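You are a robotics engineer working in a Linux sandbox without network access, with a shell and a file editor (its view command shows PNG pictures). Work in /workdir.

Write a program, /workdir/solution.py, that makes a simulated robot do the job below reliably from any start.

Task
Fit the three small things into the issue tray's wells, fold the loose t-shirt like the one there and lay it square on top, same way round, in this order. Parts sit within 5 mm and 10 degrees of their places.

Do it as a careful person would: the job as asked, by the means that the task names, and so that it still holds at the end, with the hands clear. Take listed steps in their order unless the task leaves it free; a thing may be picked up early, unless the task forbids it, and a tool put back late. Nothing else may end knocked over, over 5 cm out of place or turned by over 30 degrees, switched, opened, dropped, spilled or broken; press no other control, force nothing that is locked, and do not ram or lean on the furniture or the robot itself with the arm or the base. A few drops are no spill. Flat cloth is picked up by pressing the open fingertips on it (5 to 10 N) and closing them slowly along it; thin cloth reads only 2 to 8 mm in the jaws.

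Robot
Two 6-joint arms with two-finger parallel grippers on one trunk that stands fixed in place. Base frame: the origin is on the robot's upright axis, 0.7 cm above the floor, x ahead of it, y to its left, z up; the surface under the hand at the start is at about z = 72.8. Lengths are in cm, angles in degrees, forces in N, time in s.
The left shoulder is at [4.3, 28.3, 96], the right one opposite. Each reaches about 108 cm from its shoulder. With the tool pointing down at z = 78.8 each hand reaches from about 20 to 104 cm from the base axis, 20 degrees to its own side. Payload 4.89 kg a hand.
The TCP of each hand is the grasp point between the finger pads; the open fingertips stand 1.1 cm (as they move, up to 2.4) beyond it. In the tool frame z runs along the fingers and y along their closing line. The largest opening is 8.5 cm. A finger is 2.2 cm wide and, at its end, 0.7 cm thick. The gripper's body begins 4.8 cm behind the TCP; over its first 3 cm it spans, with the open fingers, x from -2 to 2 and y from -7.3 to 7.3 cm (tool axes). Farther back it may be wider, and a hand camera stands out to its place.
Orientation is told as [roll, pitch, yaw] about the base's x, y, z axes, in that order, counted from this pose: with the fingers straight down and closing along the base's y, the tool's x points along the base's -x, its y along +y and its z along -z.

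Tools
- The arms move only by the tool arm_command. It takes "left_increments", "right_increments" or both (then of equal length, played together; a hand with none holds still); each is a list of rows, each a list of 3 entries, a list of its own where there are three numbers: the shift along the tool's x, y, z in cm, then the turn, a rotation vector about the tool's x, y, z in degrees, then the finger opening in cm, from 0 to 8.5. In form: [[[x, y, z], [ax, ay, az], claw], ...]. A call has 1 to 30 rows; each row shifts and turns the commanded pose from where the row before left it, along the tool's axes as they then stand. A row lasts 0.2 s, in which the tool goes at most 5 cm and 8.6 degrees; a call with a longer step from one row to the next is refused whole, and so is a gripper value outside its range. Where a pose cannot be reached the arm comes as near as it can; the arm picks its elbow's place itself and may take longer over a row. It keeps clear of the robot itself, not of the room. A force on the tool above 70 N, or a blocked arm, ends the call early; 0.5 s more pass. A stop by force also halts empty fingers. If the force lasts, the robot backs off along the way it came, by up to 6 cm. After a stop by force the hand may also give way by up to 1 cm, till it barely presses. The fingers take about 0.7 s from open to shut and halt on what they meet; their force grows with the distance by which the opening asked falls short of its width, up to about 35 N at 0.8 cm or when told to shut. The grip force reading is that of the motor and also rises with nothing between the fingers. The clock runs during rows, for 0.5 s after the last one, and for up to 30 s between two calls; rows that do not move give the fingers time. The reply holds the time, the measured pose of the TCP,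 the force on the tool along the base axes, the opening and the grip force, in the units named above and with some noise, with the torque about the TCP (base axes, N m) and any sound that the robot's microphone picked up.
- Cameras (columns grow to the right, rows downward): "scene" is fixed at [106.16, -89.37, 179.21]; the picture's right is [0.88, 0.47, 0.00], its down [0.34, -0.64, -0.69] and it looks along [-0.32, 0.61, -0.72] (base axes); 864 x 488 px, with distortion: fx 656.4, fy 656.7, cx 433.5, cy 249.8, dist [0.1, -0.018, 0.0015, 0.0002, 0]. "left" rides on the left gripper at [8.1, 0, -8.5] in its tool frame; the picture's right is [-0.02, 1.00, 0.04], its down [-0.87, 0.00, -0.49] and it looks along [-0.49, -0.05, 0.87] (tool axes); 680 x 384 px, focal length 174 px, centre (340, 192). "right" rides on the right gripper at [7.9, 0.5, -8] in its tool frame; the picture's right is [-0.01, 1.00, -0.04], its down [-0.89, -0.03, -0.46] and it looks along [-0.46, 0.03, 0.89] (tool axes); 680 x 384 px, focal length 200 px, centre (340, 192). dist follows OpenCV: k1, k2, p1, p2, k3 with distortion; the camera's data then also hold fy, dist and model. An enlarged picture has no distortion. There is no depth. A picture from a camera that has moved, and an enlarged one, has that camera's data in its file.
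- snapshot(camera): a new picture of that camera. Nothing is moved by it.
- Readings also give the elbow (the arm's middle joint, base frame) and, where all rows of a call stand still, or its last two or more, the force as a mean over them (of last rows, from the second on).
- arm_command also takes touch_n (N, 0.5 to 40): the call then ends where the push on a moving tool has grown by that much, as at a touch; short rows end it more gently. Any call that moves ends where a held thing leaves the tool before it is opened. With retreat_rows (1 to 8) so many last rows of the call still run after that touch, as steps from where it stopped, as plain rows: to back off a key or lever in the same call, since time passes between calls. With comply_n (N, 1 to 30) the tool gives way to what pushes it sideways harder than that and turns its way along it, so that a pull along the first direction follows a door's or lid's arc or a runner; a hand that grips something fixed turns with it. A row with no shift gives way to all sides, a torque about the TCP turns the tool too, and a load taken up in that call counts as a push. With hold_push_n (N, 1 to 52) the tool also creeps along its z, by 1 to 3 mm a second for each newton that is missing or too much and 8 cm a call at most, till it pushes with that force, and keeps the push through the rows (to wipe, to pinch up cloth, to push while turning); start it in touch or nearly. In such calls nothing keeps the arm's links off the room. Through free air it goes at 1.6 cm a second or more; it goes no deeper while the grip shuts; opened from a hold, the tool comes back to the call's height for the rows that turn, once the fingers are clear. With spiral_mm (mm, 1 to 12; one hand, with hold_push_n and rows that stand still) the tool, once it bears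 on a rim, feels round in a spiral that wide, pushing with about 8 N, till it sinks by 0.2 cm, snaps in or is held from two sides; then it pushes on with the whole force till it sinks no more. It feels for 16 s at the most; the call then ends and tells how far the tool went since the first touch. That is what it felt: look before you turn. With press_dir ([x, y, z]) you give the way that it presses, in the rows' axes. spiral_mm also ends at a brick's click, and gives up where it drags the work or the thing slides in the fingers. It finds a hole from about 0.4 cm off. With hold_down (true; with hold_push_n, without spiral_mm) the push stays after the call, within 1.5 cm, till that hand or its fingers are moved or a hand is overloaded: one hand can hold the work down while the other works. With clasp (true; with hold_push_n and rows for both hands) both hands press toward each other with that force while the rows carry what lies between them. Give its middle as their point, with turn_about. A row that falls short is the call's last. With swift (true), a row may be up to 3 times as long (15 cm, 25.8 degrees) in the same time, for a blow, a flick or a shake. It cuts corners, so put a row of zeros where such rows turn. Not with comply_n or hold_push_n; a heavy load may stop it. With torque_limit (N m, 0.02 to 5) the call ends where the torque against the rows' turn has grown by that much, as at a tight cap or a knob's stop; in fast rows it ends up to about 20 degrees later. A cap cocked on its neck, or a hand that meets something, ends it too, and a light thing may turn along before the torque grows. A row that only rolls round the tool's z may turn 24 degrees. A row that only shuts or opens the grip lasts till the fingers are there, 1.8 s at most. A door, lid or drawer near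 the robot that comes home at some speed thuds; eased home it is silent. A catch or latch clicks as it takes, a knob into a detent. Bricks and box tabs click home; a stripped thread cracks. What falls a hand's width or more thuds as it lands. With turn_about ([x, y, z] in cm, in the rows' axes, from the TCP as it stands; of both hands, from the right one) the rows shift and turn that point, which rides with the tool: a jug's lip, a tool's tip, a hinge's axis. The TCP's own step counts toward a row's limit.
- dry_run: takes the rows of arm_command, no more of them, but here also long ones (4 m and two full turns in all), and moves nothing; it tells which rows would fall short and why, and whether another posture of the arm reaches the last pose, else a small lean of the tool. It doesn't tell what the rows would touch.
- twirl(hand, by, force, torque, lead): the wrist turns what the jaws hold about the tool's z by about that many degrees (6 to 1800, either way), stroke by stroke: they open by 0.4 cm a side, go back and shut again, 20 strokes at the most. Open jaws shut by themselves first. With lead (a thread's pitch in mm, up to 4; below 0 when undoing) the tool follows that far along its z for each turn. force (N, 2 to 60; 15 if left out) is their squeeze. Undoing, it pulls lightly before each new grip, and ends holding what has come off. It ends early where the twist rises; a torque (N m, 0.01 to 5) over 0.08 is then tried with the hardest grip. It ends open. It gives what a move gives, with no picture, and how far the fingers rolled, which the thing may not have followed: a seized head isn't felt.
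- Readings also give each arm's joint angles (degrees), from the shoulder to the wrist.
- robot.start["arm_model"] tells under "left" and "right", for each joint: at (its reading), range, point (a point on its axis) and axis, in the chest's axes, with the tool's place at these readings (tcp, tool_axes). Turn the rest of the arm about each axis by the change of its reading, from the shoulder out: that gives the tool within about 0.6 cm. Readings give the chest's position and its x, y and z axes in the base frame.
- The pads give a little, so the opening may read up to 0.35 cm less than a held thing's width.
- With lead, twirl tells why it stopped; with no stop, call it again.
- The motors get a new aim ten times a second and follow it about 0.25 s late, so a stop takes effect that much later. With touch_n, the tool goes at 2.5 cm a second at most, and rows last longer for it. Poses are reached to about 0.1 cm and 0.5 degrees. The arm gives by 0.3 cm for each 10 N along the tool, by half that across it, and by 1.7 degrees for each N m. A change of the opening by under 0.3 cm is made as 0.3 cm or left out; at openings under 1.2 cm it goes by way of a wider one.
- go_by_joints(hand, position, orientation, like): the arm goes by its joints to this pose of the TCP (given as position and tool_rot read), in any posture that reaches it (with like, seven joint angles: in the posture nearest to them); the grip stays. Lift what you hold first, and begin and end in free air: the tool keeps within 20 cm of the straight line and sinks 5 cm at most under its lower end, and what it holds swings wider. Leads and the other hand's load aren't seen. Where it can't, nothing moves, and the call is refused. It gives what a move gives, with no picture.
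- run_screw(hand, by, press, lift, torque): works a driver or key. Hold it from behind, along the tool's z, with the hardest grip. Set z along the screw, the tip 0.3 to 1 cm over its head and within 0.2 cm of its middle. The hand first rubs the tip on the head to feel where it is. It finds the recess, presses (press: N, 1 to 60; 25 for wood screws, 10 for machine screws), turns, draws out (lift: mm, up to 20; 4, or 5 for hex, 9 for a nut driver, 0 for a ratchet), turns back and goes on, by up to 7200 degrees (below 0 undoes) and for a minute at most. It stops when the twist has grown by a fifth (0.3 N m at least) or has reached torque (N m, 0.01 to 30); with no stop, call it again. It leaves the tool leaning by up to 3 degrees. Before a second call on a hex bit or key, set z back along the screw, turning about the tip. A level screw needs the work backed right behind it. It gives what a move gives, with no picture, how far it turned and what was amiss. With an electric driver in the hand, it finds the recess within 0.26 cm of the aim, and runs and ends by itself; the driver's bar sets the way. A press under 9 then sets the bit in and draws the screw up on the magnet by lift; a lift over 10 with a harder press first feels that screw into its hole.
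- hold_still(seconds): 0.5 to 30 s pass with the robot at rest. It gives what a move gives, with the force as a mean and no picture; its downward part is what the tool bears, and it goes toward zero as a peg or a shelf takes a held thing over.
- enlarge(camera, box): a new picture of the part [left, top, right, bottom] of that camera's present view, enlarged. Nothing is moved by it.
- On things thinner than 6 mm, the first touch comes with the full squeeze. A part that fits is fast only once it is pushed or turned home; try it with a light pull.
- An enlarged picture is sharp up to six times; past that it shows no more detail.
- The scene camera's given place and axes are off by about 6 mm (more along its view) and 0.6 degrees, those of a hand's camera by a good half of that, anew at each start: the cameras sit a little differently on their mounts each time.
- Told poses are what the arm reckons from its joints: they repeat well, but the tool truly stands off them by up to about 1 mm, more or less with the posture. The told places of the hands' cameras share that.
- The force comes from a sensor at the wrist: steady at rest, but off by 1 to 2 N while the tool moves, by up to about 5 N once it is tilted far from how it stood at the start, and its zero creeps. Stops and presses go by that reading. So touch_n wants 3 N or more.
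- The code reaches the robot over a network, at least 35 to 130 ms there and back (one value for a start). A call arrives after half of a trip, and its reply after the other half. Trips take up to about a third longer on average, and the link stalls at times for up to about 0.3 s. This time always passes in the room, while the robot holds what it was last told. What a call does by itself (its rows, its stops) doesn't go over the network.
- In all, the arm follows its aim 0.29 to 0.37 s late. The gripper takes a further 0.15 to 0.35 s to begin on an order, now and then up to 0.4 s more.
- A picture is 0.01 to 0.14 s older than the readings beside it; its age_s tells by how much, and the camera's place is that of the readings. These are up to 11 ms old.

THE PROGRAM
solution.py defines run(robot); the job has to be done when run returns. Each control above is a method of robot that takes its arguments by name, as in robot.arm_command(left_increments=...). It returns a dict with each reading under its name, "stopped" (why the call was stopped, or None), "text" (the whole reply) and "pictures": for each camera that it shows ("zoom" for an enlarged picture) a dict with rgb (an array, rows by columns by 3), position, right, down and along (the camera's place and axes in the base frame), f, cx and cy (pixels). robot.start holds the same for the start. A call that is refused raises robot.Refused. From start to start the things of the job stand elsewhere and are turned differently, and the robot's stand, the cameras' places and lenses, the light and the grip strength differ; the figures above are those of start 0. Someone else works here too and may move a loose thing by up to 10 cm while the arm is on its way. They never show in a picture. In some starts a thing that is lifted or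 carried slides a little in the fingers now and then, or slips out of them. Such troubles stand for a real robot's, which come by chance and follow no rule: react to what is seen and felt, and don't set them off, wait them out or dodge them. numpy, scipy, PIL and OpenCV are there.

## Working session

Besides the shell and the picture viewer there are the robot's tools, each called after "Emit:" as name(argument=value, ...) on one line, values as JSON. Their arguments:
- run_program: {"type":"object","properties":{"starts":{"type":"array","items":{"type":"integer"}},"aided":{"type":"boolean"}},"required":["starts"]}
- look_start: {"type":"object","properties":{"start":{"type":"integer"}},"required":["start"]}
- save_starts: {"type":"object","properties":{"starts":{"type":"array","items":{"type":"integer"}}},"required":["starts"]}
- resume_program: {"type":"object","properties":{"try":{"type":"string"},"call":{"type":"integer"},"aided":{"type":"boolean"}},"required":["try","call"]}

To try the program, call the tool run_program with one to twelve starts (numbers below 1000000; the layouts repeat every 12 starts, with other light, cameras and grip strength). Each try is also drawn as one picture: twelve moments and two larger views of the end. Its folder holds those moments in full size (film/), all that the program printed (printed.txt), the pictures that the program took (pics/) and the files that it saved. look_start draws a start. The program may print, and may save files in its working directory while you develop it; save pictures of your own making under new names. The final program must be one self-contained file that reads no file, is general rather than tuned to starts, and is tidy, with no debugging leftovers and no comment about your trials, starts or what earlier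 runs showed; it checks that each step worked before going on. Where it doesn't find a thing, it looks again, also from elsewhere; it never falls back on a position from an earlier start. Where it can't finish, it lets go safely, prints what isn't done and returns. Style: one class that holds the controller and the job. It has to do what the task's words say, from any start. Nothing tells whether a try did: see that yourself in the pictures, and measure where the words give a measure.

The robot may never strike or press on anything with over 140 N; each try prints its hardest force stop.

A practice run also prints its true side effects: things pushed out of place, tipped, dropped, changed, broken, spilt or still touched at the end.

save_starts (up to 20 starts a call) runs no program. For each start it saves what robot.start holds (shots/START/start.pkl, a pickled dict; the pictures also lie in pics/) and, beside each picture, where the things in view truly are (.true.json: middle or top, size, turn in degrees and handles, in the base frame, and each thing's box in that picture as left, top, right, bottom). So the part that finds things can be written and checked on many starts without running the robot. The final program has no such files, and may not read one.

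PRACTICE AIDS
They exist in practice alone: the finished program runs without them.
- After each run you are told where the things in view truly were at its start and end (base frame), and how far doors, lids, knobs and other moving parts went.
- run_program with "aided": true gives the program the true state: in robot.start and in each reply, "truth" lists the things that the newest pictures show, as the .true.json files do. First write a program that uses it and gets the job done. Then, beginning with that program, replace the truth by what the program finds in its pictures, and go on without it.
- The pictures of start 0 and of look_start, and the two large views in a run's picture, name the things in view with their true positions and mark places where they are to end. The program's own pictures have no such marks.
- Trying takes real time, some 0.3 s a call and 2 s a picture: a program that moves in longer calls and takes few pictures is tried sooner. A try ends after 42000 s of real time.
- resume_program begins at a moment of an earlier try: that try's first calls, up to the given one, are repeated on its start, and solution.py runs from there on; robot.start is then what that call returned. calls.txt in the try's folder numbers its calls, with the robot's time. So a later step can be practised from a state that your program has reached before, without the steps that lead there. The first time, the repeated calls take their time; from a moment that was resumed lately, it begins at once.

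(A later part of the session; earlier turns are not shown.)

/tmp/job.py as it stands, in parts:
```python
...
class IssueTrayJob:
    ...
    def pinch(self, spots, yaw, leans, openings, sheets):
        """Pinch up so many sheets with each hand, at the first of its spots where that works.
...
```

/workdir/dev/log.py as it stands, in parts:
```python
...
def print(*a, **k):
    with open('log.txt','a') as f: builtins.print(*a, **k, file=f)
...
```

```bash
cd /workdir && cat src/a_head.py src/a_world.py src/b_ctrl.py
```

```text
"""Kit out the issue tray: seat three small things, then fold the t-shirt onto its pile.

Lengths are in cm and angles in degrees. Once the tray is found, everything is told in the
table frame: its origin is on the table under the tray's middle, x runs from the wells to
the collar of the folded shirt, y to the left and z up.

A hand's pose is the vector (x, y, z, yaw, lean towards x, lean towards y, opening).
"""
import cv2
import numpy as np
from scipy import ndimage
from scipy.optimize import least_squares
from scipy.spatial.transform import Rotation

HANDS = ("left", "right")
SIDE = {"left": 1, "right": -1}
UP = np.array([0.0, 0.0, 1.0])
FINGERS_DOWN = np.diag([-1.0, 1.0, -1.0])
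OPEN = 8.5
ROW_TIME, ROW_TURN, CALL_ROWS = 0.2, 7.7, 30
CLEAR_SIGHT = np.array([-0.19, 0.0, 0.98])  # middle of the view past the fingers, in tool axes


def turn(yaw):
    """Rotation about the vertical."""
    return Rotation.from_euler("z", yaw, degrees=True).as_matrix()


def heading(vector):
    return np.degrees(np.arctan2(vector[1], vector[0]))


def wrap(angle, period=360.0):
    return (angle + period / 2) % period - period / 2


def tool_axes(pose):
    lean = Rotation.from_rotvec([pose[5], -pose[4], 0], degrees=True).as_matrix()
    return lean @ turn(pose[3]) @ FINGERS_DOWN


def changed(pose, shift=(0, 0, 0), opening=None):
    """A copy of the pose, shifted and with another opening."""
    return np.r_[pose[:3] + shift, pose[3:6], pose[6] if opening is None else opening]


def tip_pose(tip, yaw, lean, opening):
    """The pose that has the lowest edge of the fingertips at `tip`."""
    pose = np.r_[tip, yaw, lean, opening].astype(float)
    length = 2.4 - 5.7 * (0.9945 - np.sqrt(1 - ((opening / 2 - 0.6) / 5.7) ** 2))
    fingers = tool_axes(pose)[:, 2]
    return changed(pose, 1.1 * np.hypot(*fingers[:2]) * UP - length * fingers)


def project(picture, points):
    """Pixel (column, row) of points in a picture."""
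    local = (np.asarray(points) - picture["place"]) @ picture["axes"]
    return picture["f"] * local[..., :2] / np.maximum(local[..., 2:], 1e-3) + picture["centre"]


# Where on the table to look for the tray (base frame).
TRAY_SEARCH = np.array([(85, y, 73.3) for y in (-44, -20, -64, -44)])

# The tray, about its middle.
TRAY_HALF = np.array([26.5, 17.5])
DECK, WELL_FLOOR = 1.45, 0.6
RIM_HOLD = np.array([-13.0, 17.25, 0.9])
TRAY_DRAWN = np.array([-11.5, 13.5, 0.0, 0.0])
TRAY_LAG = np.array([0.43, 0.03, 0.0, 0.65])  # by how much it stays behind the hand on the way back
TRAY = np.vstack([edge([(-17, 17.5), (-26.5, 17.5), (-26.5, -17.5), (-17, -17.5)], DECK),
                  edge([(-16, -17.5), (8, -17.5)], 2.2, 1.0), edge([(8, 17.5), (-16, 17.5)], 2.2, 1.0)])
WELLS = np.vstack([edge(corners[::-1], DECK) for corners in
                   (circle(2.0, -21.5, -11), circle(2.95, -21.5, -1), rectangle(5.5, 8, -21.5, 10))])
PILE_NEAR, PILE_FAR, PILE_HALF = -13.1, 21.0, 13.5
PILE = edge([(PILE_NEAR, -PILE_HALF), (18.7, -PILE_HALF), (19.2, -9), (PILE_FAR, -7.2), (19.6, -3), (19.6, 3),
             (PILE_FAR, 7.2), (19.2, 9), (18.7, PILE_HALF), (PILE_NEAR, PILE_HALF), (PILE_NEAR, -PILE_HALF)], 1.9)

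# The small things: the place of the well, the width gripped, the fingertips' height over the
# foot, and what shows from above.
THINGS = {
    "torch": dict(
        well=(-21.5, -11), width=2.7, tips=5.0, round=True,
        shade=redness, yaws=[0.0], outline=edge(circle(0.67)[::-1], 9.1)),
    "log book": dict(
        well=(-21.5, 10), width=5.0, tips=0.65, round=False,
        shade=whiteness, yaws=np.arange(-180, 180, 5.0),
        outline=np.vstack([edge(rectangle(6.92, 5, 0.29), 1.8, 0.4), edge([(-1.78, 0.3), (-1.78, 1.2)], 1.8, 0.1),
                           edge([(2.48, 1.05), (2.48, 0.45)], 1.8, 0.1)])),
    "earpiece case": dict(
        well=(-21.5, -1), width=5.4, tips=0.8, round=True,
        shade=orangeness, yaws=np.arange(-180, 0, 3.0),
        outline=np.vstack([edge(circle(2.7), 2.1), edge(rectangle(3, 0.42)[::-1], 2.3, 0.35)])),
}
FALLEN_TORCH = dict(
    THINGS["torch"], tips=0.4, round=False, yaws=np.arange(-180, 180, 5.0),
    outline=edge([(-3.7, 1.3), (-3.7, -1.3), (2.1, -1.3), (3.3, -1.8), (5.3, -1.8), (5.3, 1.8), (3.3, 1.8),
                  (2.1, 1.3), (-3.7, 1.3)], 1.6))
FALLEN_FOOT = np.array([5.3, 0.0, 1.85])
SEARCH_SPOTS = [(3, 26), (-18, 68), (-18, 36), (-14, 0), (10, 0), (5, 55), (-15, 88)]

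# The loose shirt: its shoulders and sleeves about the point between the collar's tips, and
# its hem about the hem's middle.
SLEEVES = np.vstack([edge([(-30.9, -29.2), (-17.2, -37.7), (-5.9, -21.1), (-3.3, -15)], 0.4),
                     edge([(-11.5, 29.4), (-17.2, 37.7), (-30.9, 29.2)], 0.4)])
HEM = edge([(-5, -24.7), (0, -24.7), (0, 24.7), (-5, 24.7)], 0.3)
PRINT_TO_COLLAR = 24.2
SHOULDER_HOLDS = {"left": [(-6.8, 19.0, 0.3), (-5.3, 15.0, 0.3)], "right": [(-6.8, -19.0, 0.3), (-7.5, -20.5, 0.3)]}
# The fingertips' (near y, far y, z) over the pile: bring the hanging shirt, lay its free side, lay the front
# over that. The near hand sweeps level as the stiff fold touches down, so that its end trails and does not dig in.
LAYING = ([(10, 10, 54.3)] + [(-5.5, -9, 52.8)] * 3,
          [(-4, -2.4, 44.3), (-1.5, 3, 37.8), (6.3, 6.5, 35.5), (11.7, 10.3, 31.5), (15, 14.7, 26.3)],
          [(2.7, 2.7, 18.7), (-5.8, -5.8, 10.7), (-10, -10, 5.3)])
# For so many sheets: the push that gathers them, and the least and the most that the jaws may read on them.
# The right hand drags the shirt straight, so it needs the fuller hold on the shoulder.
SHEETS = {2: (4.0, {"left": 0.15, "right": 0.24}, 0.5), 4: (10.0, {"left": 0.56, "right": 0.56}, 1.3)}


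class IssueTrayJob:
    def __init__(self, robot):
        self.robot = robot
        self.reply = robot.start
        self.origin, self.axes = np.zeros(3), np.eye(3)
        self.opening = {hand: min(OPEN, self.reply[hand + "_grip_width"]) for hand in HANDS}
        self.done = []
        self.table_heights = [0.0]  # as the camera tells them from things that stand there
        self.tray, self.tray_home = np.zeros(4), None
        self.held = None
        self.camera_error = np.zeros(6)
        picture, pose = self.read_picture(robot.start["pictures"]["right"]), self.pose("right")
        self.camera = dict(picture, place=(picture["place"] - pose[:3]) @ tool_axes(pose),
                           axes=tool_axes(pose).T @ picture["axes"])

    # ------------------------------------------------------------------ arms

    def pose(self, hand):
        """The measured pose of a hand, with the opening last asked for."""
        place = (np.array(self.reply[hand + "_position"]) - self.origin) @ self.axes
        axes = self.axes.T @ Rotation.from_euler("xyz", self.reply[hand + "_tool_rot"], degrees=True).as_matrix()
        fingers = -axes[:, 2]
        aside = max(np.hypot(*fingers[:2]), 1e-9)
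        lean = fingers[:2] / aside * np.degrees(np.arctan2(aside, -fingers[2]))
        yaw = heading(Rotation.from_rotvec([-lean[1], lean[0], 0], degrees=True).apply(axes[:, 0]))
        joints = self.reply[hand + "_joint angles"]
        wound = SIDE[hand] * (joints[6] - joints[0]) - heading(self.axes[:, 0])
        return np.r_[place, wound + wrap(yaw - wound), lean, self.opening[hand]]

    def width(self, hand):
        return self.reply[hand + "_grip_width"]

    def shoulder(self, hand):
        return (np.array([6.0, 42.0 * SIDE[hand], 96.0]) - self.origin) @ self.axes

    def spare_reach(self, hand, pose):
        """By how much the arm could still stretch at this pose."""
        fingers = tool_axes(pose)[:, 2]
        wrist = pose[:3] - 24.2 * fingers - self.shoulder(hand)
        distance = max(np.hypot(*wrist[:2]), 13.5)
        offset = np.degrees(np.arcsin(13.4 / distance)) * SIDE[hand]
        ahead, across, _ = turn(heading(wrist) + offset).T
        link = np.cross(fingers, across)
        joint = wrist - 10 * link / np.linalg.norm(link)
        return 81.7 - np.hypot(joint @ ahead, joint[2])

    def outward(self, hand, point):
        """The level direction from the shoulder to a point."""
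        return turn(heading(point[:3] - self.shoulder(hand)))[:, 0]

    def least_leaning(self, hand, pose_for, most):
        """Of the poses pose_for(lean), the most upright that the arm reaches with ease."""
        poses = []
        for lean in np.arange(0.0, most + 0.1):
            pose = pose_for(lean)
            poses.append((self.spare_reach(hand, pose), lean, pose))
            if poses[-1][0] > 2.0:
                break
        return max(poses)[2]

    def within_reach(self, hand, pose):
        """The pose, drawn towards the shoulder as far as the arm needs."""
        for _ in range(200):
            if self.spare_reach(hand, pose) > 1.5:
                break
            pose = changed(pose, -0.25 * self.outward(hand, pose))
        return pose

    def send(self, hands, path, **options):
        """Play a list of poses (one row for each hand) as one call, from where the hands are."""
        for index, hand in enumerate(hands):
            poses = [self.pose(hand)] + [step[index] for step in path]
            rows = []
            for before, after in zip(poses, poses[1:]):
                axes = tool_axes(before)
                spin = Rotation.from_matrix(axes.T @ tool_axes(after)).as_rotvec(degrees=True)
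                rows.append([((after[:3] - before[:3]) @ axes).tolist(), spin.tolist(),
                             float(np.clip(after[6], 0, OPEN))])
            options[hand + "_increments"] = rows
            self.opening[hand] = rows[-1][2]
        self.reply = self.robot.arm_command(**options)

    def move(self, *goals, speed=22.0, **options):
        """Go through goals ({hand: pose}) in straight lines. True if the last one was reached."""
        hands = list(goals[0])
        ahead = [np.array([goal[hand] for hand in hands]) for goal in goals]
        setbacks = 0
        while ahead and setbacks < 3:
            path = [np.array([self.pose(hand) for hand in hands])]
            for goal in ahead:
                step = goal - path[-1]
                rows = max(np.linalg.norm(step[:, :3], axis=1).max() / (speed * ROW_TIME),
                           (abs(step[:, 3]) + np.hypot(step[:, 4], step[:, 5])).max() / ROW_TURN)
                step[:, 6] = 0
                path += list(np.linspace(goal - step, goal, max(1, int(np.ceil(rows - 0.1))) + 1)[1:])
            sent, ahead = np.array(path[1:CALL_ROWS + 1]), path[CALL_ROWS + 1:]
            self.send(hands, sent, **options)
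            if self.reply["stopped"]:
                return False
            misses = np.linalg.norm(sent[:, :, :3] - [self.pose(hand)[:3] for hand in hands], axis=2).max(1)
            if misses[-1] > 1.5:
                setbacks += 1
                ahead = list(sent[min(misses.argmin() + 2, len(sent) - 1):]) + ahead
        return not ahead

    def go(self, *goals, **options):
        """A move through free air, which has to work."""
        if not self.move(*goals, **options):
            raise RuntimeError(f"an arm did not get to its place ({self.reply['stopped'] or 'out of reach'})")

    def lower(self, hand, pose):
        """Go down to a pose, feeling the last of the way. Gives the height still missing."""
        if self.pose(hand)[2] > pose[2] + 3:
            self.move({hand: changed(pose, 3 * UP)})
        self.move({hand: pose}, speed=2.0, touch_n=5.0)
        return self.pose(hand)[2] - pose[2]

    def rise(self, hands, height):
        self.move({hand: self.within_reach(hand, changed(self.pose(hand), height * UP)) for hand in hands})

    def grip(self, hands, opening):
        self.send(hands, [[changed(self.pose(hand), opening=opening) for hand in hands]])

    def let_go(self, hands, opening, height=13.0):
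        self.grip(hands, opening)
        self.rise(hands, height)

    def grasp_pose(self, hand, tip, yaw, opening, lean=0.0):
        """A pose whose closing line is level: the hand leans only along its yaw."""
        along = turn(yaw)[:, 0]
        along = along[:2] * np.sign(along @ self.outward(hand, tip))
        return self.least_leaning(hand, lambda more: tip_pose(tip, yaw, (lean + more) * along, opening), 36 - lean)

    def park_left(self):
        """Take the left hand out of the right one's way."""
        parked = np.r_[self.shoulder("left") + (48, 16, 14), 0, 0, 0, OPEN]
        if not self.move({"left": parked}):
            self.move({"right": self.within_reach("right", changed(self.pose("right"), (0, -15, 5)))})
            self.go({"left": parked})

    # ------------------------------------------------------------------ the right hand's camera

    def read_picture(self, raw):
        """A picture with its camera told in the table frame."""
        picture = dict(rgb=np.ascontiguousarray(raw["rgb"]), f=raw["f"], tool=tool_axes(self.pose("right")),
                       centre=np.array([raw["cx"], raw["cy"]]) - 0.5,
                       place=(np.array(raw["position"]) - self.origin) @ self.axes,
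                       axes=self.axes.T @ np.array([raw["right"], raw["down"], raw["along"]]).T)
        return self.remounted(picture, self.camera_error)

    @staticmethod
    def remounted(picture, error):
        """The picture with its camera shifted and turned on the gripper by `error`."""
        spin = Rotation.from_rotvec(picture["tool"] @ error[3:], degrees=True).as_matrix()
        return dict(picture, place=picture["place"] + picture["tool"] @ error[:3], axes=spin @ picture["axes"])

    def viewpoint(self, target, distance, yaw=0.0, lean=(0.0, 0.0)):
        """The pose from which the camera has a clear view of the target."""
        def pose_for(more):
            pose = np.r_[target, yaw, lean + more * self.outward("right", target)[:2], OPEN]
            return changed(pose, -tool_axes(pose) @ (self.camera["place"] + distance * CLEAR_SIGHT))

        return self.within_reach("right", self.least_leaning("right", pose_for, 35))

    def picture_of(self, middle, half_size):
        """An enlarged picture of a level rectangle."""
        pose = self.pose("right")
        corners = middle + np.c_[2 * rectangle(*half_size), np.zeros(5)]
        pixels = project(self.camera, (corners - pose[:3]) @ tool_axes(pose))
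        size = np.array(self.camera["rgb"].shape[1::-1])
        low = np.clip(pixels.min(0), 0, size - 60)
        high = np.clip(pixels.max(0), low + 60, size)
        reply = self.robot.enlarge(camera="right", box=[int(side) for side in (*low, *high)])
        return self.read_picture(reply["pictures"]["zoom"])

    def look(self, middle, half_size, distance, yaw=0.0, lean=(0.0, 0.0)):
        self.go({"right": self.viewpoint(middle, distance, yaw, lean)})
        return self.picture_of(middle, half_size)

    def fit(self, pictures, shade, outline, guess, search, yaws, least, calibrate=False):
        """Place of an outline seen in several pictures (and the camera's error), or None if they disagree."""
        found = []
        for picture in pictures:
            image = shade(picture)
            place, score = match_outline(picture, image, outline, guess[:3], search, yaws, 0.12)
            if score < least:
                return None
            found.append(edge_pixels(picture, image, outline, place, 0.35))
            yaws = [yaw for yaw in yaws if abs(wrap(yaw - place[3])) < 15]

        def misses(change):
            error = change[4:] * calibrate
            parts = [edge_misses(self.remounted(picture, error), pixels, outline, place + change[:4])
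                     for picture, pixels in zip(pictures, found)]
            return np.r_[np.concatenate(parts) / 0.05, change[3] / 3, change[4:] / 0.35]

        result = least_squares(misses, least_squares(misses, np.zeros(10), loss="soft_l1").x, loss="cauchy")
        if np.mean(abs(result.fun) < 3) < 0.6:
            return None
        return np.r_[place + result.x[:4], result.x[4:]] if calibrate else place + result.x[:4]
```

```bash
cd /workdir && cat src/c_tray.py src/d_small.py src/f_run.py
```

```text
    # ------------------------------------------------------------------ the tray

    def find_pile(self, spot, search, yaws):
        """The tray's place as the folded shirt in it tells, or None."""
        picture = self.look(spot + (4, 0, 0), np.add(search, 18), 48)
        step = 0.2 if max(search) < 10 else 0.4
        place, score = match_outline(picture, yellowness(picture), PILE, spot, search, yaws, step)
        return place if score > 0.4 else None

    def find_wells(self, rough):
        """The tray's place and the camera's error, from several close views of the empty wells, or None."""
        deck, yaws = placed((-21.5, 0, DECK), rough), rough[3] + np.arange(-5, 6)
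        views = ((32, 0, 0), (27, -70, 0), (22, 0, 25), (24, 0, -20), (27, 70, 0))
        pictures = [self.look(deck, (7, 17), distance, rough[3] + yaw, (lean, 0)) for distance, yaw, lean in views]

        def agreement(guess):
            return sum(match_outline(picture, paleness(picture), WELLS, guess, (5, 5), yaws, 0.2)[1]
                       for picture in pictures[2:4])

        guess = max((rough[:3] + height * UP for height in np.arange(-2.5, 2.6, 0.5)), key=agreement)
        return self.fit(pictures, paleness, WELLS, guess, (5, 5), yaws, 0.35, calibrate=True)

    def survey(self):
        """Find the tray, set the table frame on it and learn how the right camera sits."""
        self.rise(HANDS, 8)
        self.park_left()
        for spot in TRAY_SEARCH:
            rough = self.find_pile(spot, (16, 20), np.arange(-36, 37, 1.5))
            fitted = None if rough is None else self.find_wells(rough)
            if fitted is not None:
                self.origin, self.axes, self.camera_error = fitted[:3], turn(fitted[3]), fitted[4:]
                return
        raise RuntimeError("the tray was not found")

    def find_tray(self):
        """Bring the tray's place up to date."""
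        guess = self.tray
        for distance in (40, 46, 52):
            picture = self.look(placed((-12, 0, DECK), guess), (23, 21), distance)
            place = self.fit([picture], greenness, TRAY, guess, (3, 3), guess[3] + np.arange(-6, 7), 0.47)
            if place is not None:
                self.tray = place * (1, 1, 0, 1)
                return
            pile = self.find_pile(self.tray[:3], (14, 14), self.tray[3] + np.arange(-24, 25))
            guess = self.tray if pile is None else pile
        raise RuntimeError("the tray was not found again")

    def tray_miss(self, goal):
        """How far the wells are from where they would be with the tray at the goal."""
        return np.linalg.norm(placed(WELLS[:, :3], goal) - placed(WELLS[:, :3], self.tray), axis=1).max()

    def slide_tray(self, *route):
        """Slide the tray by its rim through these places, and see where it has come to."""
        def hold(place, opening=0):
            return tip_pose(placed(RIM_HOLD, place), place[3], (0, 0), opening)

        self.go({"right": changed(hold(self.tray, 2.6), 12 * UP)})
        if self.lower("right", hold(self.tray, 2.6)) < 0.5:
            self.grip(["right"], 0)
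            if 0.2 < self.width("right") < 0.6:
                poses = [hold(place) - hold(self.tray) + self.pose("right") for place in route]
                self.move(*({"right": pose} for pose in poses), speed=6.0)
                self.tray = route[-1] + np.r_[(self.pose("right") - poses[-1])[:2], 0, 0]
        self.let_go(["right"], 2.2)
        self.find_tray()

    def draw_tray(self):
        """Draw the tray to where both hands reach all of the pile."""
        self.tray_home = self.tray
        for _ in range(3):
            self.slide_tray(TRAY_DRAWN)
            if self.tray_miss(TRAY_DRAWN) < 3:
                return
        raise RuntimeError("the tray could not be drawn nearer")

    def return_tray(self):
        """Slide the tray back to where it stood. It turns only while it slides, so each try takes a run."""
        if self.tray_home is None:
            return
        aim = self.tray_home + TRAY_LAG
        for tolerance in (0.25, 0.25, 0.3, 0.4):
            if self.tray_miss(self.tray_home) < tolerance:
                return
            self.slide_tray(aim + (TRAY_DRAWN - aim) / 2, aim)
            if self.tray_miss(self.tray_home) < 1.5:
                aim = aim + 0.8 * (self.tray_home - self.tray)

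    # ------------------------------------------------------------------ the small things

    def inspect(self, thing, guess):
        """The place of a thing near the guess, from two close views, or None."""
        top = thing["outline"][0, 2]
        for _ in range(2):
            facing = heading(self.outward("right", guess))
            pictures = [self.look(guess[:3] + top * UP, (7, 7), 26 - top, facing, lean * turn(facing)[:2, 1])
                        for lean in (12, -12)]
            place = self.fit(pictures, thing["shade"], thing["outline"], guess, (3, 3), thing["yaws"], 0.55)
            if place is None or not -0.8 < place[2] < 3.5:
                return None
            if np.linalg.norm(place[:2] - guess[:2]) < 2:
                return place
            guess = place
        return None

    def still_at(self, thing, place):
        """Whether the camera, from where it is, sees the thing at its place."""
        picture = self.picture_of(place[:3] + thing["outline"][0, 2] * UP, (6, 6))
        seen, score = match_outline(picture, thing["shade"](picture), thing["outline"], place[:3], (2, 2),
                                    place[3:], 0.12)
        return score > 0.4 and np.linalg.norm(seen[:2] - place[:2]) < 0.7

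    def find(self, name, last_seen, distance=40):
        """Search the table, beginning where the thing was last. Gives (how it lies, place) or None."""
        for spot in last_seen + SEARCH_SPOTS:
            spot = np.r_[spot[:2], 0.0]
            picture = self.look(spot, (17, 22), distance, heading(self.outward("right", spot)) / 2)
            for thing in [THINGS[name]] + [FALLEN_TORCH] * (name == "torch"):
                image = thing["shade"](picture)
                matches = [match_outline(picture, image, thing["outline"], spot + height * UP, (15, 20),
                                         thing["yaws"], 0.2) for height in (0, 1.8)]
                place, score = max(matches, key=lambda match: match[1] - 0.05 * match[0][2])
                place = self.inspect(thing, place) if score > 0.6 else None
                if place is not None:
                    return thing, place
        return None

    def grasp_yaw(self, thing, place):
        """A yaw from which the fingers can close on the thing, clear of the tray's rim."""
        facing = heading(self.outward("right", place))
        if not thing["round"]:
            return facing + wrap(place[3] - facing, 180)

        def room(yaw):
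            fingers = placed([(x, y * (thing["width"] / 2 + 2), 0) for x in (-1.1, 1.1) for y in (-1, 1)],
                             np.r_[place[:3], yaw])
            return min(0.5, abs((abs(fingers[:, :2]) - TRAY_HALF).max(1).min()))

        return max(facing + np.array([0, 30, -30, 60, -60]), key=room)

    def grasp(self, thing, place, lean=0.0):
        """Close the right hand on a thing, unless it has been moved. True if it is between the fingers."""
        tip = settled(place)[:3] + thing["tips"] * UP
        pose = self.grasp_pose("right", tip, self.grasp_yaw(thing, place), thing["width"], lean)
        pose[6] = min(OPEN, thing["width"] + 2.4)
        self.go({"right": self.within_reach("right", changed(pose, 9 * UP))})
        if self.still_at(thing, place) and self.lower("right", pose) < 0.4:
            self.grip(["right"], thing["width"] - 1)
            if self.holds(thing):
                return True
        self.let_go(["right"], pose[6])
        return False

    def holds(self, thing):
        return abs(self.width("right") - thing["width"]) < 0.5

    def turn_torch(self, place):
        """Lay the fallen torch down again with its head away from the arm."""
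        if self.grasp(FALLEN_TORCH, place):
            down = self.pose("right")
            spin = np.clip(wrap(heading(self.outward("right", place)) - place[3]), -100, 100)
            turned = np.r_[down[:3], down[3] + spin, turn(spin)[:2, :2] @ down[4:6], down[6]]
            turned = self.within_reach("right", turned)
            if self.move({"right": changed(down, 4 * UP)}, {"right": changed(turned, 4 * UP)}):
                self.lower("right", turned)
            self.let_go(["right"], FALLEN_TORCH["width"] + 2)

    def well(self, thing):
        """The place where a thing belongs, with its lettering square to the tray."""
        return np.r_[placed((*thing["well"], WELL_FLOOR), self.tray), self.tray[3] - 90]

    def seating_pose(self, thing, place):
        """The pose that stands the thing, just grasped at this place, in its well."""
        picked, well = self.pose("right"), self.well(thing)
        foot = placed(FALLEN_FOOT * (thing is FALLEN_TORCH), settled(place))
        foot = (foot - picked[:3]) @ tool_axes(picked) * (1, 0, 1)
        if thing is FALLEN_TORCH:
            pose = np.r_[well[:3], 0, np.hypot(*picked[4:6]) - 93, 0, picked[6]]
        else:
            spin = wrap(well[3] - place[3], 180) * (thing is not THINGS["torch"])
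            pose = np.r_[well[:2], max(WELL_FLOOR, DECK - thing["tips"]), picked[3] + spin,
                         turn(spin)[:2, :2] @ picked[4:6], picked[6]]
        return changed(pose, 0.05 * UP - tool_axes(pose) @ foot)

    def bring_to_well(self, thing, place):
        """Lift the grasped thing, lower it into its well, feeling for that if need be, and let go."""
        picked, seated = self.pose("right"), self.seating_pose(thing, place)
        lifted = self.within_reach("right", changed(picked, (11 if thing is FALLEN_TORCH else 5) * UP))
        if self.move({"right": lifted}, {"right": changed(seated, 4.5 * UP)}, speed=16.0) and self.holds(thing):
            if self.lower("right", seated) > 0.5 and self.holds(thing):
                down = (-UP @ tool_axes(seated)).tolist()
                self.send(["right"], [[self.pose("right")]] * 2, hold_push_n=5.0, spiral_mm=5.0, press_dir=down)
        elif self.holds(thing):
            self.move({"right": lifted}, speed=16.0)
            self.lower("right", picked)
        self.let_go(["right"], thing["width"] + 1.4)

    def is_seated(self, thing, place):
        """Whether a thing stands on the floor of its well, whose walls then keep it within 3 mm."""
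        if place is None or thing is FALLEN_TORCH:
            return False
        miss = place - self.well(thing)
        on_floor = miss[2] - np.mean(self.table_heights) < 0.3
        return on_floor and np.hypot(*miss[:2]) < 0.6 and (thing["round"] or abs(wrap(miss[3], 180)) < 8)

    def seat(self, name):
        """Get a thing into its well, going after it if it is moved or slips. True if it sits there."""
        upright, last_seen = THINGS[name], []
        for _ in range(7):
            thing, place = self.find(name, last_seen) or self.find(name, [], 48) or (None, None)
            if thing is None:
                break
            if not last_seen and abs(place[2]) < 0.5:
                self.table_heights.append(place[2])
            last_seen = [place]
            if thing is FALLEN_TORCH and abs(wrap(place[3] - heading(self.outward("right", place)))) > 60:
                self.turn_torch(place)
            elif not self.is_seated(thing, place) and self.grasp(thing, place, 30.0 * (thing is FALLEN_TORCH)):
                self.bring_to_well(thing, place)
                last_seen = [self.pose("right"), place]
                thing, place = upright, self.inspect(upright, self.well(upright))
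                if not self.is_seated(thing, place):
                    self.find_tray()
            if self.is_seated(thing, place):
                return True
        return False

    # ------------------------------------------------------------------ the job

    def put_shirt_down(self):
        """Lower the shirt and let go of it, if it is still held."""
        if self.held is not None:
            holds = {hand: np.r_[self.pose(hand)[:2], 8, hold[3:]] for hand, hold in zip(HANDS, self.held)}
            self.held = None
            self.move({hand: self.cloth_pose(hand, holds[hand]) for hand in HANDS}, speed=12.0)
            self.let_go(HANDS, 4)

    def check_wells(self):
        """See that what was seated still is, which leaves the right hand clear over the tray."""
        for name, thing in THINGS.items():
            if name in self.done and not self.is_seated(thing, self.inspect(thing, self.well(thing))):
                self.done.remove(name)

    def work(self):
        self.survey()
        self.done = [name for name in THINGS if self.seat(name)]
        if len(self.done) == len(THINGS) and self.stack_shirt():
            self.done.append("t-shirt")

    def run(self):
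        for part in (self.work, self.put_shirt_down, self.park_left, self.return_tray, self.check_wells):
            try:
                part()
            except (RuntimeError, self.robot.Refused) as trouble:
                print("Stopped:", trouble)
        undone = [f"the {name} is not in its well" for name in THINGS if name not in self.done]
        if "t-shirt" not in self.done:
            undone.append("the t-shirt is not folded neatly onto the pile")
        if self.tray_home is not None and self.tray_miss(self.tray_home) > 3:
            undone.append("the tray is not back in its place")
        print("Not done: " + "; ".join(undone) if undone else "The job is done.")


def run(robot):
    IssueTrayJob(robot).run()
```

```bash
cd /workdir && grep -n -A40 '^PINCH' runs/037_start36001/log.txt | cut -c1-330 | head -70; tail -3 runs/037_start36001/log.txt | cut -c1-300
```

```text
65:PINCH [12.01 68.96  0.3 ] [-2.22 33.73  0.3 ] -22.0 {'left': 0.0, 'right': 0.0} {'left': 3.1, 'right': 4.5} 2
66-#79 [109s t=118.7] pinch>pinch>go n=15 | l [11.4, 69.1, 9.4, -22.0, 12.9, -5.1] F[-0.7, -0.7, -0.2] w3.15 | r [-2.1, 33.8, 9.0, -22.0, 0.4, 0.4] F[0.5, -0.1, -0.1] w4.52
67-#80 [118s t=119.9] pinch>pinch>go n=2 | l [11.5, 69.2, 3.4, -21.9, 13.1, -5.2] F[0.2, -0.4, 0.3] w3.15 | r [-2.2, 33.8, 3.0, -21.9, -0.0, -0.3] F[0.5, 0.2, 0.0] w4.52
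68-#81 [343s t=128.2] straighten>pinch>pinch>rub n=8 | l [11.6, 69.0, 3.2, -22.0, 13.0, -5.7] F[-2.3, -2.5, 3.9] w0.65 | r [-2.2, 33.8, 2.8, -22.0, 0.1, 0.2] F[2.0, 2.0, 3.2] w0.42
69-#82 [417s t=130.7] straighten>pinch>pinch>rub n=5 | l [11.6, 69.1, 2.9, -21.9, 13.0, -5.4] F[0.3, 0.0, 1.7] w4.71
70-#83 [442s t=131.7] pinch>pinch>rise n=1 | l [11.7, 69.2, 6.7, -21.9, 13.0, -5.4] F[0.1, -0.6, 0.0] w4.71
71-#84 [480s t=133.5] pinch>pinch>go n=2 | l [11.3, 64.9, 9.5, -22.0, 13.7, -5.4] F[0.0, 0.3, -0.5] w2.58
72-#85 [508s t=134.7] pinch>pinch>go n=2 | l [11.3, 64.9, 3.4, -22.0, 14.3, -5.8] F[-0.3, -0.2, 0.4] w2.58
73-#86 [705s t=142.7] straighten>pinch>pinch>rub n=8 | l [11.4, 64.9, 3.2, -22.0, 14.3, -5.8] F[-0.5, -1.1, 4.0] w0.57
74-#87 [768s t=145.3] straighten>pinch>pinch>rub n=5 | l [11.5, 64.9, 3.0, -22.0, 14.1, -5.8] F[0.1, -0.5, 3.6] w3.91
75-#88 [791s t=146.3] pinch>pinch>rise n=1 | l [11.5, 64.9, 6.8, -21.9, 13.9, -5.8] F[-0.3, -1.0, -0.5] w3.88
76-#89 [818s t=147.4] pinch>pinch>go n=2 | l [11.5, 69.2, 9.5, -22.0, 13.4, -5.4] F[0.0, -0.7, -0.5] w2.09
77-#90 [845s t=148.6] pinch>pinch>go n=2 | l [11.5, 69.2, 3.4, -22.1, 12.8, -5.1] F[-0.3, -0.3, 0.3] w2.09
78-#91 [1072s t=156.6] straighten>pinch>pinch>rub n=8 | l [11.5, 69.2, 3.2, -22.1, 13.0, -5.0] F[-0.6, -0.3, 4.9] w0.46
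79-#92 [1110s t=158.1] carry>carry>go n=12 | l [6.0, 71.7, 12.4, -17.8, 12.8, -4.3] F[0.1, -0.2, -0.4] w0.0 | r [-7.7, 36.3, 12.2, -17.9, -0.1, -0.4] F[0.5, 0.0, -0.6] w0.42 STOP stopped in row 4 (left hand): the held thing left the tool; the commanded pose is now the measured one
80-CARRY {'oc': [[18.0, 83.5, 0.4], [15.9, 35.7, 0.4], [-13.0, 23.2, 1.2], [12.4, 84.7, 0.6]], 'neck': [3.9, 47.3, 1.7], 'top': 11.0, 'co': [[15.9, 35.7], [18.0, 83.5], [-13.1, 84.9], [-22.9, 27.9]]}
81-Stopped: an arm did not get to its place (stopped in row 4 (left hand): the held thing left the tool; the commanded pose is now the measured one)
82-#94 [1148s t=159.8] put_shirt_down n=4 | l [6.0, 71.8, 10.4, 0.1, 1.1, -0.1] F[0.2, -0.2, 0.1] w0.0 | r [-7.7, 36.3, 10.4, -0.1, -0.2, -0.1] F[1.1, 0.1, 0.0] w0.42
83-#95 [1183s t=161.4] put_shirt_down>let_go>grip n=1 | l [6.0, 71.8, 10.4, -0.0, 1.1, -0.1] F[-0.1, -0.4, 0.0] w3.99 | r [-7.7, 36.3, 10.4, -0.1, -0.2, -0.1] F[1.1, 0.1, 0.3] w3.99
84-#96 [1185s t=162.8] put_shirt_down>let_go>rise n=3 | l [3.5, 72.1, 23.3, -0.0, 1.1, -0.1] F[-0.3, -0.4, -0.6] w3.99 | r [-7.8, 36.3, 23.4, -0.1, -0.1, -0.1] F[0.8, -0.4, -1.4] w3.99
85-#97 [1187s t=165.9] park_left n=11 | l [-35.6, 96.6, 36.1, -0.0, 0.4, -0.0] F[-0.1, -0.8, -0.4] w8.51
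86-#98 [1190s t=170.0] inspect>look>go n=12 | r [-16.2, -13.4, 17.9, -7.5, 1.9, 12.2] F[0.7, 0.6, -0.4] w8.51
87-#100 [1193s t=172.6] inspect>look>go n=4 | r [-16.0, -10.1, 18.0, -7.5, -1.5, -12.3] F[0.7, 0.0, 0.3] w8.51
88-INSPECT torch  [-21.58 -10.99   0.68   0.02] true [ -21.41  -11.06    0.83 -103.81    0.  ]
89-#102 [1194s t=174.8] inspect>look>go n=6 | r [-16.9, 7.8, 17.8, 12.6, -3.0, 11.7] F[0.3, 0.1, -0.5] w8.51
90-#104 [1196s t=176.5] inspect>look>go n=4 | r [-18.3, 14.0, 17.7, 12.6, 2.9, -11.5] F[0.3, -0.3, 0.6] w8.51
91-INSPECT log book  [-21.57   9.98   0.78 -90.09] true [-21.41   9.95   0.83 -89.81   0.  ]
92-#106 [1198s t=178.7] inspect>look>go n=5 | r [-17.3, -4.1, 17.7, 2.2, -0.4, 12.2] F[0.6, 0.3, -0.9] w8.51
93-#108 [1200s t=180.4] inspect>look>go n=4 | r [-17.5, 2.4, 17.6, 2.1, 0.3, -12.1] F[0.5, 0.1, -0.1] w8.51
94-INSPECT earpiece case  [-21.58  -0.92   0.81 -91.44] true [-21.39  -0.95   0.83 -91.81   0.  ]
95-Not done: the t-shirt is not folded neatly onto the pile
#108 [1200s t=180.4] inspect>look>go n=4 | r [-17.5, 2.4, 17.6, 2.1, 0.3, -12.1] F[0.5, 0.1, -0.1] w8.51
INSPECT earpiece case  [-21.58  -0.92   0.81 -91.44] true [-21.39  -0.95   0.83 -91.81   0.  ]
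Not done: the t-shirt is not folded neatly onto the pile
```

```bash
cd /workdir && for d in runs/037_start*; do echo $d $(grep -hE '^(Stopped|Not done|The job)' $d/log.txt); done; grep -nE 'INSPECT|STOP|STILL' runs/037_start36003/log.txt | cut -c1-260
```

```text
runs/037_start116 The job is done.
runs/037_start120 The job is done.
runs/037_start2400 The job is done.
runs/037_start2403 The job is done.
runs/037_start2407 The job is done.
runs/037_start36001 Stopped: an arm did not get to its place (stopped in row 4 (left hand): the held thing left the tool; the commanded pose is now the measured one) Not done: the t-shirt is not folded neatly onto the pile
runs/037_start36002 The job is done.
runs/037_start36003 The job is done.
runs/037_start36005 The job is done.
runs/037_start36008 The job is done.
runs/037_start36010 The job is done.
runs/037_start99 The job is done.
14:INSPECT torch  [-3.38 24.89  0.03  0.06] true [  -3.38   24.87   -0.01 -101.69    0.  ]
16:STILL_AT True tray [0. 0. 0. 0.] true [  0.1    0.06  -0.01 -89.69   0.  ]
27:INSPECT torch  [-21.39 -10.96   0.68   0.14] true [ -21.33  -10.98    0.59 -101.69    0.  ]
32:INSPECT log book  [-22.84  76.73   0.18 -88.14] true [-22.73  76.76  -0.01 -87.69   0.  ]
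34:STILL_AT True tray [0. 0. 0. 0.] true [  0.1    0.06  -0.01 -89.69   0.  ]
40:#50 [67s t=77.9] seat>bring_to_well>lower n=8 | r [-21.4, 9.2, 4.0, 90.1, 0.2, 19.3] F[0.5, 0.0, 0.8] w5.0 STOP stopped in row 8 (right hand): the force on the tool changed by as much as was asked; the commanded pose now lies on the row's line, as far along
45:INSPECT log book  [-21.49   9.99   0.66 -90.36] true [-21.41   9.98   0.59 -89.69   0.  ]
49:INSPECT earpiece case  [  4.05  27.17   0.07 -54.84] true [  4.07  27.14  -0.01 -53.69   0.  ]
51:STILL_AT True tray [0. 0. 0. 0.] true [  0.1    0.06  -0.01 -89.69   0.  ]
55:#68 [86s t=101.0] work>seat>bring_to_well n=14 | r [-1.4, 21.2, 7.9, 10.8, 0.4, 0.1] F[0.6, 0.7, 0.1] w4.41 STOP stopped in row 5 (right hand): the held thing left the tool; the commanded pose is now the measured one
60:INSPECT earpiece case  None true [  3.53  23.79  -0.01 -76.69   0.  ]
66:INSPECT earpiece case  [  3.53  23.82   0.02 -77.59] true [  3.53  23.79  -0.01 -76.69   0.  ]
68:STILL_AT True tray [ 0.   -0.01 -0.   -0.04] true [  0.1    0.06  -0.01 -89.69   0.  ]
79:INSPECT earpiece case  [-21.6   -0.97   0.7  -99.75] true [-21.58  -0.97   0.59 -99.69   0.  ]
156:INSPECT torch  [-21.33 -10.86   0.58  -0.06] true [ -21.34  -10.88    0.59 -101.69    0.  ]
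159:INSPECT log book  [-21.46  10.11   0.6  -90.26] true [-21.41  10.07   0.59 -89.69   0.  ]
162:INSPECT earpiece case  [-21.57  -0.86   0.63 -99.79] true [-21.59  -0.87   0.59 -99.69   0.  ]
```

```bash
cd /workdir && sed -n 66,80p runs/037_start36003/log.txt | cut -c1-260; ls runs/037_start36001 runs/037_start36001/film runs/037_start36001/pics | head -90
```

```text
INSPECT earpiece case  [  3.53  23.82   0.02 -77.59] true [  3.53  23.79  -0.01 -76.69   0.  ]
#83 [99s t=117.7] seat>grasp>go n=2 | r [3.5, 23.8, 11.8, 16.1, -0.3, 0.0] F[0.2, 0.1, 0.0] w7.79
STILL_AT True tray [ 0.   -0.01 -0.   -0.04] true [  0.1    0.06  -0.01 -89.69   0.  ]
#85 [100s t=119.0] seat>grasp>lower n=2 | r [3.5, 23.9, 5.8, 16.1, 0.2, -0.0] F[0.5, -0.4, 0.7] w7.79
#86 [103s t=121.3] seat>grasp>lower n=8 | r [3.5, 23.8, 2.8, 16.1, 0.3, -0.0] F[0.1, 0.0, 0.3] w7.79
#87 [105s t=122.9] work>seat>grasp>grip n=1 | r [3.5, 23.8, 2.9, 16.1, -0.3, 0.0] F[0.0, 0.0, 0.2] w5.4
#88 [109s t=127.0] work>seat>bring_to_well n=13 | r [-21.4, -1.1, 8.0, 3.8, -0.0, 0.1] F[0.4, 0.3, -0.8] w5.27
#89 [110s t=127.9] seat>bring_to_well>lower n=1 | r [-21.5, -1.0, 6.6, 3.8, -0.0, 0.1] F[0.5, -0.4, -0.4] w5.27
#90 [112s t=130.3] seat>bring_to_well>lower n=8 | r [-21.5, -1.0, 3.6, 3.4, -0.6, 0.1] F[-0.6, 0.3, 1.7] w5.27
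#91 [114s t=131.6] seat>bring_to_well>let_go>grip n=1 | r [-21.5, -1.0, 3.5, 3.4, -0.6, 0.1] F[-0.1, 0.3, 0.4] w6.89
#92 [115s t=133.0] bring_to_well>let_go>rise n=3 | r [-21.5, -1.0, 16.5, 3.4, -0.6, 0.1] F[0.0, 0.0, -0.7] w6.89
#93 [116s t=134.8] inspect>look>go n=2 | r [-18.4, -3.7, 18.0, -0.4, -0.0, 12.0] F[-0.4, 0.3, 0.0] w8.53
#95 [118s t=136.4] inspect>look>go n=4 | r [-18.4, 2.8, 17.7, -0.3, 0.0, -12.1] F[-0.4, -0.2, -0.2] w8.53
INSPECT earpiece case  [-21.6   -0.97   0.7  -99.75] true [-21.58  -0.97   0.59 -99.69   0.  ]
#97 [121s t=139.8] shirt_picture>look>go n=12 | r [-11.6, 51.3, 38.0, 0.2, 10.3, 7.5] F[0.0, -0.1, -0.3] w8.53
runs/037_start36001:
calls.txt
film
film.png
log.txt
look004.pkl
look006.pkl
look008.pkl
look010.pkl
look012.pkl
look014.pkl
look016.pkl
look018.pkl
look020.pkl
look022.pkl
look032.pkl
look034.pkl
look036.pkl
look038.pkl
look040.pkl
look042.pkl
look044.pkl
look054.pkl
look056.pkl
look058.pkl
look060.pkl
look062.pkl
look064.pkl
look074.pkl
look076.pkl
look078.pkl
look099.pkl
look101.pkl
look103.pkl
look105.pkl
look107.pkl
look109.pkl
pics
printed.txt
solution.py

runs/037_start36001/film:
00_0s.png
01_11s.png
02_30s.png
03_42s.png
04_55s.png
05_73s.png
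06_86s.png
07_105s.png
08_119s.png
09_143s.png
10_170s.png
11_181s.png

runs/037_start36001/pics:
000_left.json
000_left.png
000_right.json
000_right.png
000_scene.json
000_scene.png
005_zoom.json
005_zoom.png
007_zoom.json
007_zoom.png
010_zoom.json
010_zoom.png
012_zoom.json
012_zoom.png
015_zoom.json
015_zoom.png
017_zoom.json
017_zoom.png
020_zoom.json
020_zoom.png
022_zoom.json
022_zoom.png
024_zoom.json
024_zoom.png
027_zoom.json
027_zoom.png
040_zoom.json
040_zoom.png
042_zoom.json
042_zoom.png
044_zoom.json
044_zoom.png
047_zoom.json
047_zoom.png
```

```bash
cd /workdir && ls runs/037_start36001/pics | grep scene; cat dev/sc.py; cat dev/z.py
```

```text
000_scene.json
000_scene.png
115_scene.json
115_scene.png
import sys; sys.path.insert(0,'/workdir/dev')
from lab import *
import sheet
# sc.py RUN starts(comma) indices(comma) u v z radius size
run=sys.argv[1]; ns=list(map(int,sys.argv[2].split(','))); idx=list(map(int,sys.argv[3].split(','))); u,v,z,r,size=map(float,sys.argv[4:9])
ims=[];nm=[]
for n in ns:
    fs=sorted(glob.glob(f'/workdir/runs/{run}_start{n}/pics/*_scene.png')); o,psi=sheet.frame(n)
    for i in idx:
        c=util.load(fs[i]); P=o+turn(psi)@[u,v,z]; px=util.project(c,P[None])[0]; k=c['f']*r/np.linalg.norm(P-c['position'])
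        s=size/(2*k); M=np.array([[s,0,size/2-s*px[0]],[0,s,size/2-s*px[1]]]); ims.append(cv2.warpAffine(c['rgb'],M,(int(size),int(size)),flags=cv2.INTER_CUBIC)); nm.append(f'{n}:{i}')
tile(ims,int(sys.argv[9]) if len(sys.argv)>9 else len(idx),nm)
import sys; sys.path.insert(0,'/workdir/dev')
from lab import *
# z.py RUN starts idxs width cols kind
run=sys.argv[1]; ns=list(map(int,sys.argv[2].split(','))); idx=list(map(int,sys.argv[3].split(','))); w=int(sys.argv[4]); kind=sys.argv[6] if len(sys.argv)>6 else 'zoom'
ims=[];nm=[]
for n in ns:
    fs=sorted(glob.glob(f'/workdir/runs/{run}_start{n}/pics/*_{kind}.png'))
    for i in idx:
        ims.append(fit(np.array(Image.open(fs[i]).convert('RGB')),w,w)); nm.append(f'{n}:{i}')
tile(ims,int(sys.argv[5]),nm)
```

View /workdir/runs/037_start36001/film.png

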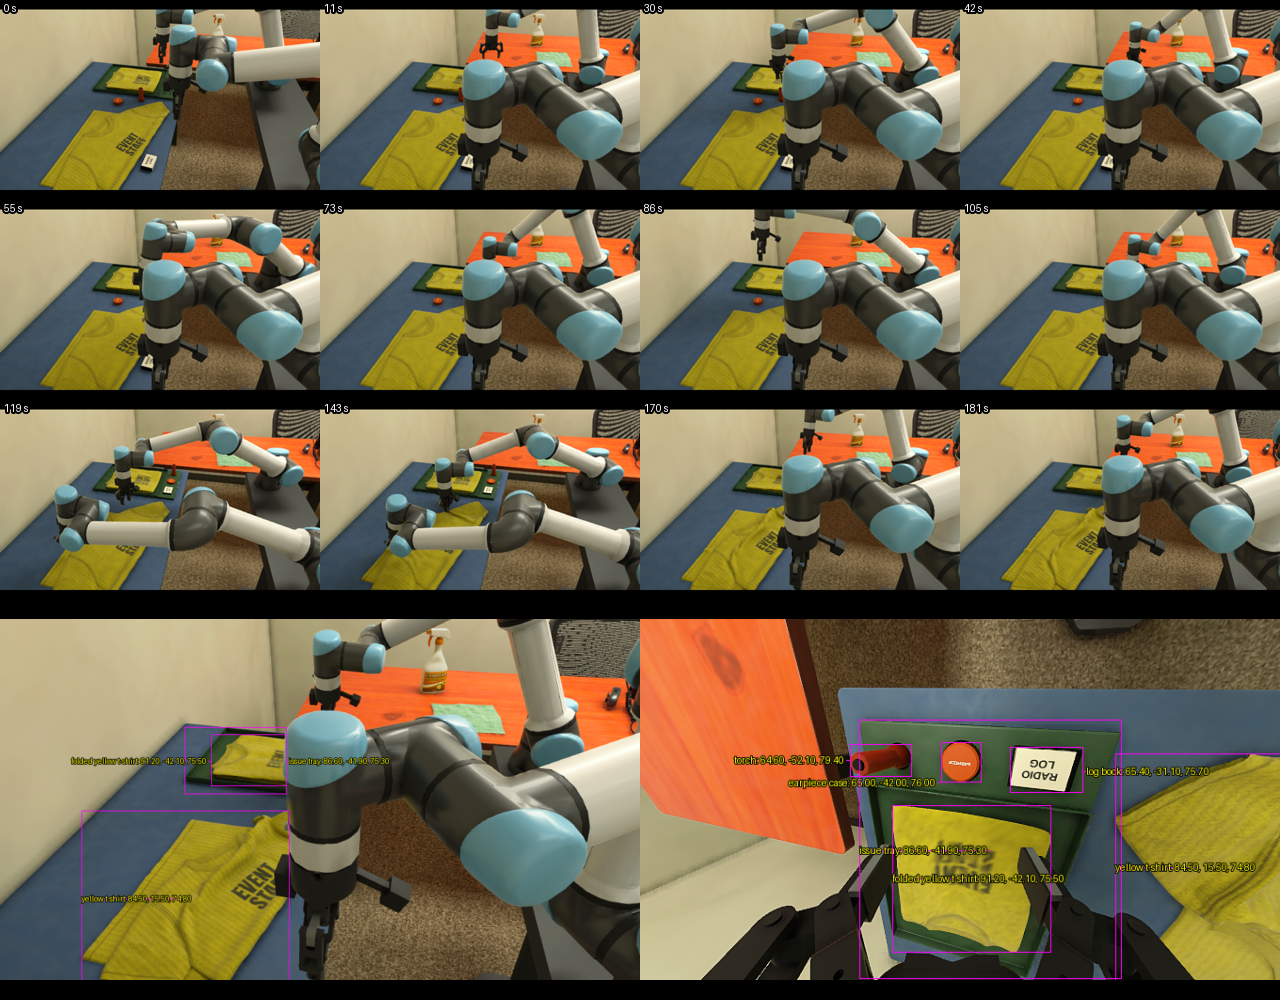

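```bash
cd /workdir && cat > dev/ps.py <<'EOF'
import sys,re,glob
import numpy as np
pat=re.compile(r'\| ([lr]) \[([^\]]*)\] F\[([^\]]*)\] w([0-9.]+)')
for run in sys.argv[1:]:
  for d in sorted(glob.glob(f'/workdir/runs/{run}_start*'),key=lambda d:int(d.split('start')[-1])):
    try: L=open(d+'/log.txt').read().split('\n')
    except: continue
    out=[];prev=None
    for l in L:
        m={h:(eval(p),eval(f),float(w)) for h,p,f,w in pat.findall(l)}
        if re.search(r'pinch(>rub)? n=8',l) and 'l' in m and prev:
            p,f,w=m['l']; p0,f0,w0=prev
            out.append(f"[o{w0:.1f} x{p[0]:.0f} ln{np.hypot(*p[4:6]):.0f} dz{p[2]-p0[2]:+.1f} F{f0[2]:+.1f}>{f[2]:.1f} w{w:.2f}]")
        if 'l' in m: prev=m['l']
        if 'carry>' in l and out: out.append('c%.2f'%m['l'][2]); break
    print(run,d.split('start')[-1],*out)
EOF
python3 dev/ps.py 025 026 027 028 029 030 037
```

```text
025 113
026 118
027 118
028 113
029 109
030 120 [o3.1 x11 ln23 dz-0.5 F-0.2>4.5 w0.68] [o2.6 x11 ln24 dz-0.5 F-0.1>4.1 w0.44] c0.40
030 121 [o3.2 x11 ln14 dz-0.4 F-0.3>4.0 w0.35] c0.32
030 122 [o3.1 x11 ln26 dz-0.4 F-0.6>3.8 w0.52] [o2.6 x11 ln27 dz-0.3 F-0.2>3.3 w0.28] c0.24
030 123 [o3.1 x11 ln22 dz-0.4 F+0.3>3.7 w0.25] c0.25
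030 124 [o3.1 x11 ln17 dz-0.3 F+0.4>4.5 w0.20] c0.20
030 125 [o3.2 x11 ln28 dz-0.3 F+0.9>4.7 w0.27] c0.27
030 126 [o3.1 x11 ln20 dz-0.4 F+0.4>3.9 w0.32] c0.27
030 127 [o3.1 x12 ln20 dz-0.3 F+0.8>3.8 w0.32] c0.29
030 128 [o3.1 x11 ln22 dz-0.4 F-0.3>3.3 w0.27] c0.27
030 129 [o3.2 x11 ln27 dz-0.6 F-0.4>3.4 w0.29] c0.29
030 130 [o3.1 x13 ln18 dz-0.5 F+0.3>4.5 w0.19] c0.19
030 131 [o3.1 x12 ln8 dz-0.4 F-0.7>3.9 w0.35] c0.33
037 99 [o3.1 x11 ln22 dz-0.6 F+0.2>4.1 w0.65] [o2.6 x11 ln23 dz-0.4 F-0.3>3.7 w0.19] c0.19
037 116 [o3.1 x11 ln22 dz-0.4 F-0.2>4.8 w0.59] [o2.6 x11 ln23 dz-0.6 F+0.7>4.6 w0.59] [o2.1 x11 ln22 dz-0.5 F+0.0>4.5 w0.00] [o2.4 x11 ln22 dz-0.6 F+0.0>5.3 w0.53] [o1.9 x11 ln23 dz-0.6 F-0.4>6.4 w0.15] c0.15
037 120 [o3.2 x11 ln23 dz-0.4 F-0.1>3.9 w0.36] c0.36
037 2400 [o3.1 x11 ln23 dz-0.5 F-2.3>3.8 w0.51] [o2.6 x11 ln24 dz-0.5 F-1.2>3.4 w0.43] c0.24
037 2403 [o3.1 x12 ln24 dz-0.4 F+1.2>5.1 w0.17] c0.17
037 2407 [o3.1 x11 ln19 dz-0.3 F-0.1>4.1 w0.36] c0.36
037 36001 [o3.1 x12 ln14 dz-0.2 F+0.3>3.9 w0.65] [o2.6 x11 ln15 dz-0.2 F+0.4>4.0 w0.57] [o2.1 x12 ln14 dz-0.2 F+0.3>4.9 w0.46] c0.00
037 36002 [o3.1 x11 ln26 dz-0.4 F+0.4>4.8 w0.36] c0.36
037 36003 [o3.1 x11 ln23 dz-0.5 F-0.6>3.8 w0.36] c0.32
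037 36005 [o3.1 x11 ln27 dz-0.4 F+0.0>3.9 w0.35] c0.35
037 36008 [o3.1 x12 ln23 dz-0.4 F+1.0>4.1 w0.53] [o2.6 x11 ln24 dz-0.4 F+0.9>4.0 w0.28] c0.28
037 36010 [o3.1 x11 ln19 dz-0.5 F-0.8>4.3 w0.56] [o2.6 x11 ln20 dz-0.6 F-0.3>3.3 w0.25] c0.20
```

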